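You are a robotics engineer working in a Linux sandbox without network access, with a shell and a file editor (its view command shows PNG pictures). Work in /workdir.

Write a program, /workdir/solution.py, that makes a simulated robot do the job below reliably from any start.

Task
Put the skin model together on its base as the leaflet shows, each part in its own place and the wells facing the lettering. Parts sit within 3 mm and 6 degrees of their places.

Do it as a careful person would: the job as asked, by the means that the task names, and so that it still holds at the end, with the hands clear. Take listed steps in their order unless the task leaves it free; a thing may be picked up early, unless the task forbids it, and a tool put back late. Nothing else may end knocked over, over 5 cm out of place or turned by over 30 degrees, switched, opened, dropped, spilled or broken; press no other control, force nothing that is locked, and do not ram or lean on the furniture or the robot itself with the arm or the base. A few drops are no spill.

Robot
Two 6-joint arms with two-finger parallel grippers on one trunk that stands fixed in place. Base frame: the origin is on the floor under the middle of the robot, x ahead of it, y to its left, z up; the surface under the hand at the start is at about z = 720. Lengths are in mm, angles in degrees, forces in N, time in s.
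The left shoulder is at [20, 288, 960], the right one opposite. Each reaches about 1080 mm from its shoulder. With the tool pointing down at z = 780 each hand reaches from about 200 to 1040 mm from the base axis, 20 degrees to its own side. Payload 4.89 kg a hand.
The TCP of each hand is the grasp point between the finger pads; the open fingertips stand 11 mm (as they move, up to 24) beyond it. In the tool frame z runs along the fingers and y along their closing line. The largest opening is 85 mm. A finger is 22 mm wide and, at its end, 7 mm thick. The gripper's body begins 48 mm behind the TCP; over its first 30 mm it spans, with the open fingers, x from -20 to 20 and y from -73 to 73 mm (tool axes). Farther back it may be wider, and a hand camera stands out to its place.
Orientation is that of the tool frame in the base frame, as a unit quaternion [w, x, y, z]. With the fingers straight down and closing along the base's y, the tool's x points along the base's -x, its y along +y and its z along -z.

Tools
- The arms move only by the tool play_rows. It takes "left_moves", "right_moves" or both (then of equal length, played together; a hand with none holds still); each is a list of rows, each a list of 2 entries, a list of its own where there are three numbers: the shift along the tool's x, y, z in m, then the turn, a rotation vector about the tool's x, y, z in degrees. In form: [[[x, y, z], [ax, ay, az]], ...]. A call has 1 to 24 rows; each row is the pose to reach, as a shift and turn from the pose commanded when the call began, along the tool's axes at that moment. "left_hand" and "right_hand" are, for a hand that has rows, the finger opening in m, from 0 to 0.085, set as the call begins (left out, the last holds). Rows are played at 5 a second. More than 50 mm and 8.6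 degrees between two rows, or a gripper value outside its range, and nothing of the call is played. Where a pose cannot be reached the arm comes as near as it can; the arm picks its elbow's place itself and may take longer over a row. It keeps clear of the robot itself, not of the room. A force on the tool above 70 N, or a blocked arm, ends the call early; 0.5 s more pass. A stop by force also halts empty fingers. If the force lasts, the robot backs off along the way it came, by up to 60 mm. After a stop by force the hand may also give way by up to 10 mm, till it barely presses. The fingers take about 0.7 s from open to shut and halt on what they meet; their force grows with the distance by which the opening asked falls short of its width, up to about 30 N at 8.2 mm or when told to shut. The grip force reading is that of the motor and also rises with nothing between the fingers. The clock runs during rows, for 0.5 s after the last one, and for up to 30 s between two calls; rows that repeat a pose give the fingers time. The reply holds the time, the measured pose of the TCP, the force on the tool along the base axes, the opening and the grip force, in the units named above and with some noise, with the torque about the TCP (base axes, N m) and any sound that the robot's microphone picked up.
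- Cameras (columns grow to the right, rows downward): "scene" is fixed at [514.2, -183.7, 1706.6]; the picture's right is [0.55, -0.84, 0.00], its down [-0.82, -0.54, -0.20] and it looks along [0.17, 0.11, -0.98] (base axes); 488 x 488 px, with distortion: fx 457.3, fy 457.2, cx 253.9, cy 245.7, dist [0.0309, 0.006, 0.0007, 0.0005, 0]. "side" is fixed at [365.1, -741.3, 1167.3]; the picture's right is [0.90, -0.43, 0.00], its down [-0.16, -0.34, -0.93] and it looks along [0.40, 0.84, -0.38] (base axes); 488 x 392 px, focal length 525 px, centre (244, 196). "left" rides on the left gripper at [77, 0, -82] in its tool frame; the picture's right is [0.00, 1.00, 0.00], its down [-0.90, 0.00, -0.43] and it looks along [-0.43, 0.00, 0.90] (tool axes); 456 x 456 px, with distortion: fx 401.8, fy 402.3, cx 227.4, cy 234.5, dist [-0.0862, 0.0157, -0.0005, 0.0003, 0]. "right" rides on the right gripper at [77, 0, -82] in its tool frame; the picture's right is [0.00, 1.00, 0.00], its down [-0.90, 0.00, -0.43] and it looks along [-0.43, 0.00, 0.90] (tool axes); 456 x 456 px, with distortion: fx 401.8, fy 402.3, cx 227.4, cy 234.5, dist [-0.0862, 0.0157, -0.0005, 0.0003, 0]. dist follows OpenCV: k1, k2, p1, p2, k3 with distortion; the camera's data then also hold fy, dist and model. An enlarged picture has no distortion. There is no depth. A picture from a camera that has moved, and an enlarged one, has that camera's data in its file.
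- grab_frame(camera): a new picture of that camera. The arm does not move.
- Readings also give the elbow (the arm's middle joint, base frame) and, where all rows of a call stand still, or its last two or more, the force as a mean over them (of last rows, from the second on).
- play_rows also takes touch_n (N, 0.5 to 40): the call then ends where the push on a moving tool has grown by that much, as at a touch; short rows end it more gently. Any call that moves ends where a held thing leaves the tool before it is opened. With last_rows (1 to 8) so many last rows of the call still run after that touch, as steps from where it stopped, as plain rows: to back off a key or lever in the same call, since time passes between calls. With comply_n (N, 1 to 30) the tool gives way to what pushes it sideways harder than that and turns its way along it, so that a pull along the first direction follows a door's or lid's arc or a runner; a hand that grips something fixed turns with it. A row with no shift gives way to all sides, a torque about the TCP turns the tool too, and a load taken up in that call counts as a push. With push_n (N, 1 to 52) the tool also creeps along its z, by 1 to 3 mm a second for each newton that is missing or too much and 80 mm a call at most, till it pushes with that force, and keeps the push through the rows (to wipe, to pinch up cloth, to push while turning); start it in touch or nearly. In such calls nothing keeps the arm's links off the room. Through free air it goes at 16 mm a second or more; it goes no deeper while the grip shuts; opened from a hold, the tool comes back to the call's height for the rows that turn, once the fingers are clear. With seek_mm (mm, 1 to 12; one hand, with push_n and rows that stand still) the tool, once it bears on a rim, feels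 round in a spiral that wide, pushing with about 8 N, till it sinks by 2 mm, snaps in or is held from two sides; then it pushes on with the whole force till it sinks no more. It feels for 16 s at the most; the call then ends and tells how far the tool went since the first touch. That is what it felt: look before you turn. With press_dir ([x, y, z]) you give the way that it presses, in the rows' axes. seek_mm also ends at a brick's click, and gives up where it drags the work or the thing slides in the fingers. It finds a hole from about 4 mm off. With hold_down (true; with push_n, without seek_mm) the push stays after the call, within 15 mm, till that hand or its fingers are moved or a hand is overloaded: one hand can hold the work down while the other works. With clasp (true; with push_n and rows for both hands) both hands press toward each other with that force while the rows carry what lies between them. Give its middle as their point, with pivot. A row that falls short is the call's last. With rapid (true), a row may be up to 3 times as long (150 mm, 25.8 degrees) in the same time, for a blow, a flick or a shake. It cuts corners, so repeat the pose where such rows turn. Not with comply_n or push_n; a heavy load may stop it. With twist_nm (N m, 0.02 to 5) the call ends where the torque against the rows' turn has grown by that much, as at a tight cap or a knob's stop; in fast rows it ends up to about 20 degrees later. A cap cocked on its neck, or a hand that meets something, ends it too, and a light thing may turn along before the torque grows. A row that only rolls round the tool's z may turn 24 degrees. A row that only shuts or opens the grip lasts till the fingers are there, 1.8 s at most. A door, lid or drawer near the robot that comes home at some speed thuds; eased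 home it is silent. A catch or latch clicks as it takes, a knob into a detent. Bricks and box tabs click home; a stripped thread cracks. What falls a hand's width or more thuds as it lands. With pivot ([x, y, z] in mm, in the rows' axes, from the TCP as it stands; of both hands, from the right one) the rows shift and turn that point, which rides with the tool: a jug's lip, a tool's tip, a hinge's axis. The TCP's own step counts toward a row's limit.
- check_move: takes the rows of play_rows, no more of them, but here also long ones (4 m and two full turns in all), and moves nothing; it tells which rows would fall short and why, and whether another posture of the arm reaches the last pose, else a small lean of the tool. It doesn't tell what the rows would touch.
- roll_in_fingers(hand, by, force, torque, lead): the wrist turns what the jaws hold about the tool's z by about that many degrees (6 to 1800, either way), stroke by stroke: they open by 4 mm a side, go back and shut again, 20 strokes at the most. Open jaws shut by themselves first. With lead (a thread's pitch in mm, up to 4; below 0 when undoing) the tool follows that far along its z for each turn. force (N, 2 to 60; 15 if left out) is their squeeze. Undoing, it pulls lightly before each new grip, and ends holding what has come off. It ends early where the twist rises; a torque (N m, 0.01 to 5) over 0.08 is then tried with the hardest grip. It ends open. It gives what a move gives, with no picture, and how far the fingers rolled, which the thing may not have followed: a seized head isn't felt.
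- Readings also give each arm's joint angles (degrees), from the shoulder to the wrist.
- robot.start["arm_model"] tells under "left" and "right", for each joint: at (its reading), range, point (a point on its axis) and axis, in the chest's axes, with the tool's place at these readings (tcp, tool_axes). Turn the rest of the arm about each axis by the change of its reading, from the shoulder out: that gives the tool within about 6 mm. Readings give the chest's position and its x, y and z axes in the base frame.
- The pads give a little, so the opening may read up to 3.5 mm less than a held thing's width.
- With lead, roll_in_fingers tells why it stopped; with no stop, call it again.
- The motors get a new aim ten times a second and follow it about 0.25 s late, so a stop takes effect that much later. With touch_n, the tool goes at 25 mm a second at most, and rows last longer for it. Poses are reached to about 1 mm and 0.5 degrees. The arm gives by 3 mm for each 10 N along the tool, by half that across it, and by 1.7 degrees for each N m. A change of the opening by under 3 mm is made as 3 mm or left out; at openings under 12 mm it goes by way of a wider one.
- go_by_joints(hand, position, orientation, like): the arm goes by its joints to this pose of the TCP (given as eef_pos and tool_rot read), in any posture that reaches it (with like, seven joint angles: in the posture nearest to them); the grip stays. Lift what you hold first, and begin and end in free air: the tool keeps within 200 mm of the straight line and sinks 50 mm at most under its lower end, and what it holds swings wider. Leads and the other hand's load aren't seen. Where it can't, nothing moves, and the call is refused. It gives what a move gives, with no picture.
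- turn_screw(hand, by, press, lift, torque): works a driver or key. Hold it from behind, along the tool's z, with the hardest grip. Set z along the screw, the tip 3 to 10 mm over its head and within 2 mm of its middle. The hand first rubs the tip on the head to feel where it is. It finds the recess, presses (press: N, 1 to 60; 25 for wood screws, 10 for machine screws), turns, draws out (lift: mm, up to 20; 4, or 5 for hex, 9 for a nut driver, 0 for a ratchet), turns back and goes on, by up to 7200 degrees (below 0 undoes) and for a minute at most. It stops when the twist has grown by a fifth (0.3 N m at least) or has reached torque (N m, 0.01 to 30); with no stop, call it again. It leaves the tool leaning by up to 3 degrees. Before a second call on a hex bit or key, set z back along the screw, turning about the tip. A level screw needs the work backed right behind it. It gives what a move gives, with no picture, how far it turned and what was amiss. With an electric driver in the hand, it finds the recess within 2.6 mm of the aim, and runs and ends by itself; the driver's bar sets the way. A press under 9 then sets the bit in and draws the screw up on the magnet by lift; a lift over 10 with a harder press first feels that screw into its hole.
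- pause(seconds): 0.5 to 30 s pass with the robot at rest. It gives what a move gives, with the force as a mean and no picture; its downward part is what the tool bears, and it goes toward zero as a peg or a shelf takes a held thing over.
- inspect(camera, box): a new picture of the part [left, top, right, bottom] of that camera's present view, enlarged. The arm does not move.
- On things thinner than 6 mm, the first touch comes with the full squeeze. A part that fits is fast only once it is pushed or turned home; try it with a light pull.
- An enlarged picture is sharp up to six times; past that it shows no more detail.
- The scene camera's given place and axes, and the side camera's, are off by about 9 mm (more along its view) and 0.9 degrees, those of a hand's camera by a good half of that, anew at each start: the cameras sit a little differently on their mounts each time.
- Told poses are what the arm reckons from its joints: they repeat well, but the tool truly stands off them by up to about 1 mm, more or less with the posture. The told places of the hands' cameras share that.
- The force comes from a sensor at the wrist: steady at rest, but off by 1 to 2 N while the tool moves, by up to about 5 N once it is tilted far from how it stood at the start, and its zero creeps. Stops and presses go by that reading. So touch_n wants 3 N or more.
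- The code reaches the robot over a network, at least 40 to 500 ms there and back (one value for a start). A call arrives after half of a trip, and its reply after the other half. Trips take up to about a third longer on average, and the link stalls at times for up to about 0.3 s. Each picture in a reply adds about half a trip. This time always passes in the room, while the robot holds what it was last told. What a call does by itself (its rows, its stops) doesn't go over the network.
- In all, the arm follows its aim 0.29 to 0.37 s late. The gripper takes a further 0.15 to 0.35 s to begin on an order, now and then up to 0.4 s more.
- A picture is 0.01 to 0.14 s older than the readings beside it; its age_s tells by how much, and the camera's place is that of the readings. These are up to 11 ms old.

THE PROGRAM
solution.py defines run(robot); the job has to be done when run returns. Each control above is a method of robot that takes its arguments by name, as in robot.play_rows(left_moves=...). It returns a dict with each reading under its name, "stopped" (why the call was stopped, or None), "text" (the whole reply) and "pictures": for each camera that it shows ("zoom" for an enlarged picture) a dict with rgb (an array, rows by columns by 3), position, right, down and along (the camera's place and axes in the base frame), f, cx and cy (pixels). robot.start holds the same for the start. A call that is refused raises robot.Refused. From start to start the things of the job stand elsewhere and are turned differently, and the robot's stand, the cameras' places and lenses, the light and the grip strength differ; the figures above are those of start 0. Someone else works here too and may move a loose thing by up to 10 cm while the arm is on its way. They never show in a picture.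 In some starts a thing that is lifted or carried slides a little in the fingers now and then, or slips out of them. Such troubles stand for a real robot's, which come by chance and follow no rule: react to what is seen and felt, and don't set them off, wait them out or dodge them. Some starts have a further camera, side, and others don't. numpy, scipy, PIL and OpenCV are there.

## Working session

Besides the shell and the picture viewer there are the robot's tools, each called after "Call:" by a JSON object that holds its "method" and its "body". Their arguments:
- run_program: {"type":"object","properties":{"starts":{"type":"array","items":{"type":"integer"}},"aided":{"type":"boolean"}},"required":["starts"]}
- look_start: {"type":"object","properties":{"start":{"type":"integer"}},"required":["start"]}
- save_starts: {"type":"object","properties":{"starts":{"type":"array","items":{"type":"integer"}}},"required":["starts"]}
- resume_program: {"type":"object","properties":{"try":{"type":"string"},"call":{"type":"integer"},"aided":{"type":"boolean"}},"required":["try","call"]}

Start 0 reads:
t: 0.0
left_eef_pos: [544.5, 133.0, 1049.7]
left_tool_rot: [0.0, 0.0, 1.0, 0.0]
left_wrist_force: [0.0, 0.0, 0.0]
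left_torque: [0.0, 0.0, 0.0]
left_width: 85.3
left_finger_force: 0.0
left_joint angles: [16.9, 8.8, 0.0, 94.2, 103.0, 90.0, 16.9]
left_elbow: [119.8, 394.1, 1379.9]
right_eef_pos: [506.4, -317.3, 1064.0]
right_tool_rot: [0.0, 0.0, 1.0, 0.0]
right_wrist_force: [0.0, 0.0, 0.0]
right_torque: [0.0, 0.0, 0.0]
right_width: 85.3
right_finger_force: 0.2
right_joint angles: [-4.1, -6.3, 0.0, 107.5, 101.2, 90.0, -4.0]
right_elbow: [14.1, -410.0, 1382.0]
chest position: [-0.0, -0.1, 960.0]
chest axes: [[1.0, 0.0, 0.0], [0.0, 1.0, 0.0], [0.0, 0.0, 1.0]]
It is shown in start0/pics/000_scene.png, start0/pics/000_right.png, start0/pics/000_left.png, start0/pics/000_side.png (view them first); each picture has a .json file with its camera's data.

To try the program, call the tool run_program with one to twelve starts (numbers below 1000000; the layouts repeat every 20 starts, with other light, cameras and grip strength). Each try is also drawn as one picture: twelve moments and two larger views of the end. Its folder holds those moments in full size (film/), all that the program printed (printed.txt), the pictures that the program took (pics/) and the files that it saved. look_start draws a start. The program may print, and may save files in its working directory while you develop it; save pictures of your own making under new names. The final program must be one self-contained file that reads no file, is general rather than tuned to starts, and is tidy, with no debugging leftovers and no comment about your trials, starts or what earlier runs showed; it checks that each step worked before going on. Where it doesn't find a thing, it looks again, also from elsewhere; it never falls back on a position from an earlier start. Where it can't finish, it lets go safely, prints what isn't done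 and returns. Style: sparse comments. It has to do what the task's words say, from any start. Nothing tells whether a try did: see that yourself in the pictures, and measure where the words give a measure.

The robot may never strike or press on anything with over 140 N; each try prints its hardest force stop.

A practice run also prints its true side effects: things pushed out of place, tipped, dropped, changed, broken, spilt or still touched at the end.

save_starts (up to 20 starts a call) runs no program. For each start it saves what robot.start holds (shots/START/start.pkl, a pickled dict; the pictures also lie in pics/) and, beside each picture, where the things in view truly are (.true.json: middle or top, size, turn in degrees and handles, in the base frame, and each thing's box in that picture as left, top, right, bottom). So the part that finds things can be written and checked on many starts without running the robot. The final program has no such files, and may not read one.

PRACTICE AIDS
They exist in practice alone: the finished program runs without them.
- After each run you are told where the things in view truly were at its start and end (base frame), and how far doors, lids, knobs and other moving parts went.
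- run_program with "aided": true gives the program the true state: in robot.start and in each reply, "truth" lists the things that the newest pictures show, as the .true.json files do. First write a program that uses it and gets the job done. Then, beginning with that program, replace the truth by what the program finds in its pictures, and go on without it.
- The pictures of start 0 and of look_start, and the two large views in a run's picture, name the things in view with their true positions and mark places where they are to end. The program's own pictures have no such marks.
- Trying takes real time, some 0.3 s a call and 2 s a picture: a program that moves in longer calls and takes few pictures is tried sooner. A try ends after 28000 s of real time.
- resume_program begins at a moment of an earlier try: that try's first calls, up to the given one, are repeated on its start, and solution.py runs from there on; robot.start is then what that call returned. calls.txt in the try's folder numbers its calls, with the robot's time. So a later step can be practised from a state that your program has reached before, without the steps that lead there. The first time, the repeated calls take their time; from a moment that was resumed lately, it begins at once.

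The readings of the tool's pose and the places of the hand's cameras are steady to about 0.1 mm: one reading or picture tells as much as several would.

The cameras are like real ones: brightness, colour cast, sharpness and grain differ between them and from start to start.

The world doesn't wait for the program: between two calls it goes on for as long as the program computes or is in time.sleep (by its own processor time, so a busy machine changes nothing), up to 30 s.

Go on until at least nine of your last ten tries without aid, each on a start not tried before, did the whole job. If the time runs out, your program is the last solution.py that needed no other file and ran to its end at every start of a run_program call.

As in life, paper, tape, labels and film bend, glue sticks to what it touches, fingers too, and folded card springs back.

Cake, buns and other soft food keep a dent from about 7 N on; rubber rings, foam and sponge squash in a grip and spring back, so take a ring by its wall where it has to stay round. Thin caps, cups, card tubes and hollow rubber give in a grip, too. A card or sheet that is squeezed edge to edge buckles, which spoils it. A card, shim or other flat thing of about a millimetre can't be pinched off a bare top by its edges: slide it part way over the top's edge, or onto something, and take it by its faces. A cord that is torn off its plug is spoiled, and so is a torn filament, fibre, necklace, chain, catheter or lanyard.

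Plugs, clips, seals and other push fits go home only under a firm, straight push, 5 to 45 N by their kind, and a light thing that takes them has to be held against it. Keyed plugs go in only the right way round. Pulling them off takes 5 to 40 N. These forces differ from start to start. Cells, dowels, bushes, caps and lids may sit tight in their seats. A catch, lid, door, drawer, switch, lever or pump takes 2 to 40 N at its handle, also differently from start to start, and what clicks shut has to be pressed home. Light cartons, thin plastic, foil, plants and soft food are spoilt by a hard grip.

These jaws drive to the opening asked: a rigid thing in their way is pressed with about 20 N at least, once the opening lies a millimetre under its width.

```bash
cd /workdir; ls -laR . | head -50; cat start0/pics/*.json; nproc; free -g
```

```text
.:
total 16
drwxr-xr-x  4 agent agent 4096 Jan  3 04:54 .
drwxr-xr-x 22 root  root  4096 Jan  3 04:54 ..
drwxr-xr-x  2 agent agent 4096 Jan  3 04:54 pics
drwxr-xr-x  3 agent agent 4096 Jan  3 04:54 start0

./pics:
total 8
drwxr-xr-x 2 agent agent 4096 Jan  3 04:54 .
drwxr-xr-x 4 agent agent 4096 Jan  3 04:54 ..

./start0:
total 12
drwxr-xr-x 3 agent agent 4096 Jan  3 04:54 .
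drwxr-xr-x 4 agent agent 4096 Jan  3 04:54 ..
drwxr-xr-x 2 agent agent 4096 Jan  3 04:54 pics

./start0/pics:
total 1252
drwxr-xr-x 2 agent agent   4096 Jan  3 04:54 .
drwxr-xr-x 3 agent agent   4096 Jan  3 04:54 ..
-rw-r--r-- 1 agent agent    272 Jan  1  1970 000_left.json
-rw-r--r-- 1 agent agent 224871 Jan  1  1970 000_left.png
-rw-r--r-- 1 agent agent    275 Jan  1  1970 000_right.json
-rw-r--r-- 1 agent agent 286265 Jan  1  1970 000_right.png
-rw-r--r-- 1 agent agent    273 Jan  1  1970 000_scene.json
-rw-r--r-- 1 agent agent 394070 Jan  1  1970 000_scene.png
-rw-r--r-- 1 agent agent    195 Jan  1  1970 000_side.json
-rw-r--r-- 1 agent agent 347158 Jan  1  1970 000_side.png
{"position": [467.3, 131.7, 1132.3], "right": [-0.0005, 1.0, -0.001], "down": [0.9032, 0.0009, 0.4293], "along": [0.4293, -0.0007, -0.9032], "f": 401.8, "cx": 227.4, "cy": 234.5, "fy": 402.3, "dist": [-0.0862, 0.0157, -0.0005, 0.0003, 0], "model": "radial", "age_s": 0.02}{"position": [428.5, -318.4, 1146.4], "right": [0.0009, 1.0, -0.0008], "down": [0.9031, -0.0006, 0.4294], "along": [0.4294, -0.0011, -0.9031], "f": 401.8, "cx": 227.4, "cy": 234.5, "fy": 402.3, "dist": [-0.0862, 0.0157, -0.0005, 0.0003, 0], "model": "radial", "age_s": 0.045}{"position": [514.2, -183.7, 1706.6], "right": [0.5479, -0.8366, 0.0], "down": [-0.8193, -0.5366, -0.2021], "along": [0.1691, 0.1107, -0.9794], "f": 457.3, "cx": 253.9, "cy": 245.7, "fy": 457.2, "dist": [0.0309, 0.006, 0.0007, 0.0005, 0], "model": "radial", "age_s": 0.068}{"position": [365.1, -741.3, 1167.3], "right": [0.9029, -0.4298, 0.0], "down": [-0.1626, -0.3416, -0.9257], "along": [0.3978, 0.8358, -0.3783], "f": 525.2, "cx": 244.0, "cy": 196.0, "age_s": 0.1}2
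               total        used        free      shared  buff/cache   available
Mem:               3           0           3           0           0           3
Swap:              0           0           0
```

View /workdir/start0/pics/000_scene.png

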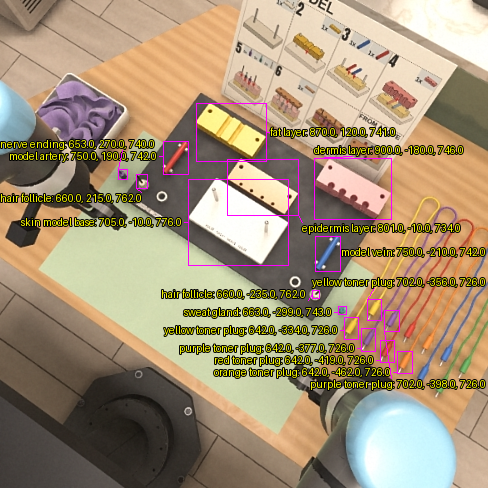

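View /workdir/start0/pics/000_right.png

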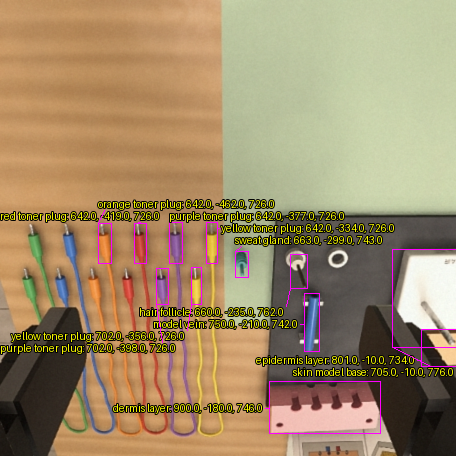

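View /workdir/start0/pics/000_left.png

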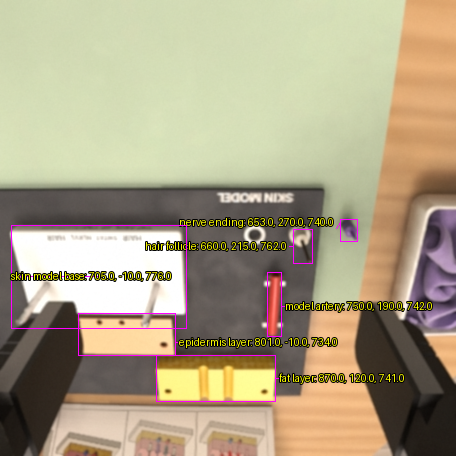

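View /workdir/start0/pics/000_side.png

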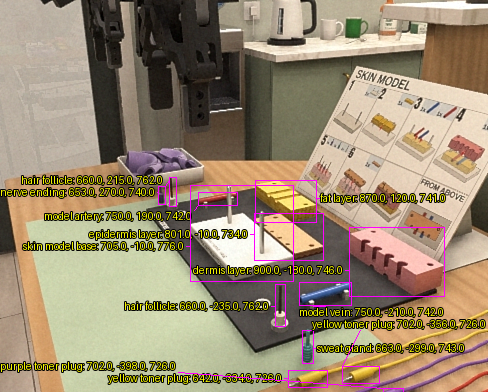

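Call:
{"method": "save_starts", "body": {"starts": [0,1,2,3,4,5,6,7,8,9,10,11,12,13,14,15,16,17,18,19]}}

```text
shots/0: start.pkl, pics/000_scene.true.json, pics/000_right.true.json, pics/000_left.true.json, pics/000_side.true.json
shots/1: start.pkl, pics/000_scene.true.json, pics/000_right.true.json, pics/000_left.true.json, pics/000_side.true.json
shots/2: start.pkl, pics/000_scene.true.json, pics/000_right.true.json, pics/000_left.true.json, pics/000_side.true.json
shots/3: start.pkl, pics/000_scene.true.json, pics/000_right.true.json, pics/000_left.true.json, pics/000_side.true.json
shots/4: start.pkl, pics/000_scene.true.json, pics/000_right.true.json, pics/000_left.true.json, pics/000_side.true.json
shots/5: start.pkl, pics/000_scene.true.json, pics/000_right.true.json, pics/000_left.true.json, pics/000_side.true.json
shots/6: start.pkl, pics/000_scene.true.json, pics/000_right.true.json, pics/000_left.true.json, pics/000_side.true.json
shots/7: start.pkl, pics/000_scene.true.json, pics/000_right.true.json, pics/000_left.true.json, pics/000_side.true.json
shots/8: start.pkl, pics/000_scene.true.json, pics/000_right.true.json, pics/000_left.true.json, pics/000_side.true.json
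shots/9: start.pkl, pics/000_scene.true.json, pics/000_right.true.json, pics/000_left.true.json, pics/000_side.true.json
shots/10: start.pkl, pics/000_scene.true.json, pics/000_right.true.json, pics/000_left.true.json, pics/000_side.true.json
shots/11: start.pkl, pics/000_scene.true.json, pics/000_right.true.json, pics/000_left.true.json, pics/000_side.true.json
shots/12: start.pkl, pics/000_scene.true.json, pics/000_right.true.json, pics/000_left.true.json, pics/000_side.true.json
shots/13: start.pkl, pics/000_scene.true.json, pics/000_right.true.json, pics/000_left.true.json, pics/000_side.true.json
shots/14: start.pkl, pics/000_scene.true.json, pics/000_right.true.json, pics/000_left.true.json, pics/000_side.true.json
shots/15: start.pkl, pics/000_scene.true.json, pics/000_right.true.json, pics/000_left.true.json, pics/000_side.true.json
shots/16: start.pkl, pics/000_scene.true.json, pics/000_right.true.json, pics/000_left.true.json, pics/000_side.true.json
shots/17: start.pkl, pics/000_scene.true.json, pics/000_right.true.json, pics/000_left.true.json, pics/000_side.true.json
shots/18: start.pkl, pics/000_scene.true.json, pics/000_right.true.json, pics/000_left.true.json, pics/000_side.true.json
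shots/19: start.pkl, pics/000_scene.true.json, pics/000_right.true.json, pics/000_left.true.json, pics/000_side.true.json
```

Call:
{"method": "look_start", "body": {"start": 1}}

```text
t: 0.0
left_eef_pos: [545.1, 291.4, 982.1]
left_tool_rot: [0.0, 0.0, 1.0, 0.0]
left_wrist_force: [0.0, 0.0, 0.0]
left_torque: [0.0, 0.0, 0.0]
left_width: 85.3
left_finger_force: 0.1
left_joint angles: [-0.6, 3.5, 0.0, 110.6, 114.1, 90.0, -0.6]
left_elbow: [85.9, 413.0, 1383.9]
right_eef_pos: [585.8, -258.6, 1046.2]
right_tool_rot: [0.0, 0.0, 1.0, 0.0]
right_wrist_force: [0.0, 0.0, 0.0]
right_torque: [0.0, 0.0, 0.0]
right_width: 85.3
right_finger_force: 0.1
right_joint angles: [3.0, 7.1, 0.0, 96.6, 103.7, 90.0, 2.9]
right_elbow: [112.0, -409.9, 1382.0]
chest position: [-0.1, 0.1, 960.1]
chest axes: [[1.0, 0.0, 0.0], [0.0, 1.0, 0.0], [0.0, 0.0, 1.0]]
pictures: runs/002_start1/pics/000_scene.png, runs/002_start1/pics/000_right.png, runs/002_start1/pics/000_left.png, runs/002_start1/pics/000_side.png
```

```bash
cd /workdir; ls shots/0 shots/0/pics; cat shots/0/pics/000_scene.true.json; echo; python3 -c "
import pickle
d=pickle.load(open('shots/0/start.pkl','rb'))
for k,v in d.items():
    if k=='pictures':
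        for c,p in v.items(): print(c,{a:(b if a!='rgb' else b.shape) for a,b in p.items()})
    else: print(k,v)
"; python3 -c "import cv2,scipy,numpy,sys;print(cv2.__version__,scipy.__version__,numpy.__version__,sys.version)"; pip list 2>/dev/null
```

```text
shots/0:
pics
start.pkl

shots/0/pics:
000_left.json
000_left.png
000_left.true.json
000_right.json
000_right.png
000_right.true.json
000_scene.json
000_scene.png
000_scene.true.json
000_side.json
000_side.png
000_side.true.json
{"time_s": 0.0, "things": [{"name": "fat layer", "centre": [870.0, 120.0, 741.0], "size": [152.0, 56.0, 26.0], "yaw": -90.0, "tilt": 0, "foot_top_z": [728.0, 754.0], "box": [196, 103, 266, 161]}, {"name": "dermis layer", "centre": [900.0, -180.0, 746.0], "size": [152.0, 56.0, 36.0], "yaw": -88.0, "tilt": 0, "foot_top_z": [728.0, 764.0], "box": [314, 158, 391, 219]}, {"name": "epidermis layer", "centre": [801.0, -10.0, 734.0], "size": [152.0, 56.0, 13.0], "yaw": -90.0, "tilt": 0, "foot_top_z": [728.0, 741.0], "box": [227, 159, 298, 215]}, {"name": "model artery", "centre": [750.0, 190.0, 742.0], "size": [12.0, 84.0, 12.0], "yaw": -90.0, "tilt": 0, "foot_top_z": [736.0, 748.0], "box": [163, 141, 188, 174]}, {"name": "model vein", "centre": [750.0, -210.0, 742.0], "size": [12.0, 84.0, 12.0], "yaw": -90.0, "tilt": 0, "foot_top_z": [736.0, 748.0], "box": [315, 236, 340, 271]}, {"name": "hair follicle", "centre": [660.0, 215.0, 762.0], "size": [14.0, 14.0, 68.0], "yaw": -90.0, "tilt": 0, "foot_top_z": [728.0, 796.0], "box": [136, 174, 147, 188]}, {"name": "sweat gland", "centre": [663.0, -299.0, 743.0], "size": [14.0, 14.0, 46.0], "yaw": 109.0, "tilt": 0, "foot_top_z": [720.0, 766.0], "box": [338, 306, 346, 314]}, {"name": "nerve ending", "centre": [653.0, 270.0, 740.0], "size": [14.0, 14.0, 40.0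], "yaw": -69.0, "tilt": 0, "foot_top_z": [720.0, 760.0], "box": [118, 169, 127, 179]}, {"name": "hair follicle", "centre": [660.0, -235.0, 762.0], "size": [14.0, 14.0, 68.0], "yaw": -90.0, "tilt": 0, "foot_top_z": [728.0, 796.0], "box": [312, 290, 319, 298]}, {"name": "yellow toner plug", "centre": [642.0, -334.0, 726.0], "size": [12.0, 12.0, 52.0], "yaw": 90.0, "tilt": 90, "foot_top_z": [720.0, 732.0], "box": [344, 317, 358, 339]}, {"name": "purple toner plug", "centre": [642.0, -377.0, 726.0], "size": [12.0, 12.0, 52.0], "yaw": 90.0, "tilt": 90, "foot_top_z": [720.0, 732.0], "box": [361, 328, 375, 351]}, {"name": "skin model base", "centre": [705.0, -10.0, 776.0], "size": [190.0, 110.0, 96.0], "yaw": -90.0, "tilt": 0, "foot_top_z": [728.0, 824.0], "box": [188, 179, 288, 265]}, {"name": "red toner plug", "centre": [642.0, -419.0, 726.0], "size": [12.0, 12.0, 52.0], "yaw": 90.0, "tilt": 90, "foot_top_z": [720.0, 733.0], "box": [380, 340, 394, 362]}, {"name": "orange toner plug", "centre": [642.0, -462.0, 726.0], "size": [12.0, 12.0, 52.0], "yaw": 90.0, "tilt": 90, "foot_top_z": [720.0, 732.0], "box": [397, 351, 412, 373]}, {"name": "yellow toner plug", "centre": [702.0, -356.0, 726.0], "size": [12.0, 12.0, 52.0], "yaw": 90.0, "tilt": 90, "foot_top_z": [720.0, 732.0], "box": [367, 299, 381, 320]}, {"name": "purple toner plug", "centre": [702.0, -398.0, 726.0], "size": [12.0, 12.0, 52.0], "yaw": 90.0, "tilt": 90, "foot_top_z": [720.0, 732.0], "box": [384, 310, 399, 331]}]}
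stopped None
text t: 0.0
left_eef_pos: [544.5, 133.0, 1049.7]
left_tool_rot: [0.0, 0.0, 1.0, 0.0]
left_wrist_force: [0.0, 0.0, 0.0]
left_torque: [0.0, 0.0, 0.0]
left_width: 85.3
left_finger_force: 0.0
left_joint angles: [16.9, 8.8, 0.0, 94.2, 103.0, 90.0, 16.9]
left_elbow: [119.8, 394.1, 1379.9]
right_eef_pos: [506.4, -317.3, 1064.0]
right_tool_rot: [0.0, 0.0, 1.0, 0.0]
right_wrist_force: [0.0, 0.0, 0.0]
right_torque: [0.0, 0.0, 0.0]
right_width: 85.3
right_finger_force: 0.2
right_joint angles: [-4.1, -6.3, 0.0, 107.5, 101.2, 90.0, -4.0]
right_elbow: [14.1, -410.0, 1382.0]
chest position: [-0.0, -0.1, 960.0]
chest axes: [[1.0, 0.0, 0.0], [0.0, 1.0, 0.0], [0.0, 0.0, 1.0]]
t 0.0
left_eef_pos [544.5, 133.0, 1049.7]
left_tool_rot [0.0, 0.0, 1.0, 0.0]
left_wrist_force [0.0, 0.0, 0.0]
left_torque [0.0, 0.0, 0.0]
left_width 85.3
left_finger_force 0.0
left_joint angles [16.9, 8.8, 0.0, 94.2, 103.0, 90.0, 16.9]
left_elbow [119.8, 394.1, 1379.9]
right_eef_pos [506.4, -317.3, 1064.0]
right_tool_rot [0.0, 0.0, 1.0, 0.0]
right_wrist_force [0.0, 0.0, 0.0]
right_torque [0.0, 0.0, 0.0]
right_width 85.3
right_finger_force 0.2
right_joint angles [-4.1, -6.3, 0.0, 107.5, 101.2, 90.0, -4.0]
right_elbow [14.1, -410.0, 1382.0]
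chest position [-0.0, -0.1, 960.0]
chest axes [[1.0, 0.0, 0.0], [0.0, 1.0, 0.0], [0.0, 0.0, 1.0]]
scene {'position': array([ 514.2, -183.7, 1706.6]), 'right': array([ 0.5479, -0.8366,  0.    ]), 'down': array([-0.8193, -0.5366, -0.2021]), 'along': array([ 0.1691,  0.1107, -0.9794]), 'f': 457.3, 'cx': 253.9, 'cy': 245.7, 'fy': 457.2, 'dist': array([0.0309, 0.006 , 0.0007, 0.0005, 0.    ]), 'model': 'radial', 'age_s': 0.068, 'rgb': (488, 488, 3)}
right {'position': array([ 428.5, -318.4, 1146.4]), 'right': array([ 9.e-04,  1.e+00, -8.e-04]), 'down': array([ 9.031e-01, -6.000e-04,  4.294e-01]), 'along': array([ 0.4294, -0.0011, -0.9031]), 'f': 401.8, 'cx': 227.4, 'cy': 234.5, 'fy': 402.3, 'dist': array([-0.0862,  0.0157, -0.0005,  0.0003,  0.    ]), 'model': 'radial', 'age_s': 0.045, 'rgb': (456, 456, 3)}
left {'position': array([ 467.3,  131.7, 1132.3]), 'right': array([-5.e-04,  1.e+00, -1.e-03]), 'down': array([9.032e-01, 9.000e-04, 4.293e-01]), 'along': array([ 4.293e-01, -7.000e-04, -9.032e-01]), 'f': 401.8, 'cx': 227.4, 'cy': 234.5, 'fy': 402.3, 'dist': array([-0.0862,  0.0157, -0.0005,  0.0003,  0.    ]), 'model': 'radial', 'age_s': 0.02, 'rgb': (456, 456, 3)}
side {'position': array([ 365.1, -741.3, 1167.3]), 'right': array([ 0.9029, -0.4298,  0.    ]), 'down': array([-0.1626, -0.3416, -0.9257]), 'along': array([ 0.3978,  0.8358, -0.3783]), 'f': 525.2, 'cx': 244.0, 'cy': 196.0, 'age_s': 0.1, 'rgb': (392, 488, 3)}
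arm_model {'left': {'at': [16.87, 8.8, 0.0, 94.2, 102.99, 89.96, 16.9], 'range': [[-170.0, 170.0], [-95.0, 112.0], [0.0, 0.0], [2.0, 164.0], [-66.0, 273.0], [-170.0, 170.0], [-175.0, 175.0]], 'point': [[60.0, 420.0, 0.0], [19.9, 287.9, 0.0], [19.9, 287.9, 0.0], [120.2, 394.4, 420.0], [485.7, 283.6, 331.8], [448.8, 162.0, 331.8], [544.5, 132.9, 231.8]], 'axis': [[0.0, 0.0, -1.0], [0.2903, 0.9569, 0.0], [0.0, 0.0, 0.0], [0.2903, 0.9569, 0.0], [-0.2903, -0.9569, 0.0], [0.9569, -0.2903, -0.0002], [0.0004, 0.0006, 1.0]], 'slides': [False, False, False, False, False, False, False], 'tcp': [544.4, 132.8, 89.7], 'tool_axes': [[-1.0, -0.0005, 0.0004], [-0.0005, 1.0, -0.0006], [-0.0004, -0.0006, -1.0]]}, 'right': {'at': [-4.09, -6.28, 0.0, 107.53, 101.24, 89.99, -4.05], 'range': [[-170.0, 170.0], [-95.0, 112.0], [0.0, 0.0], [2.0, 164.0], [-66.0, 273.0], [-170.0, 170.0], [-175.0, 175.0]], 'point': [[60.0, -420.0, 0.0], [69.8, -282.4, 0.0], [69.8, -282.4, 0.0], [14.1, -409.7, 422.4], [397.6, -437.1, 346.0], [406.7, -310.4, 346.0], [506.4, -317.5, 246.0]], 'axis': [[0.0, 0.0, 1.0], [0.0713, 0.9975, 0.0], [0.0, 0.0, 0.0], [0.0713, 0.9975, 0.0], [-0.0713, -0.9975, 0.0], [-0.9975, 0.0713, 0.0002], [-0.0002, 0.0002, -1.0]], 'slides': [False, False, False, False, False, False, False], 'tcp': [506.4, -317.5, 103.9], 'tool_axes': [[-1.0, 0.0007, 0.0002], [0.0007, 1.0, 0.0002], [-0.0002, 0.0002, -1.0]]}}
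4.12.0 1.16.1 2.3.5 3.13.15 (main, Aug  5 2026, 12:25:43) [GCC 15.3.0]
```

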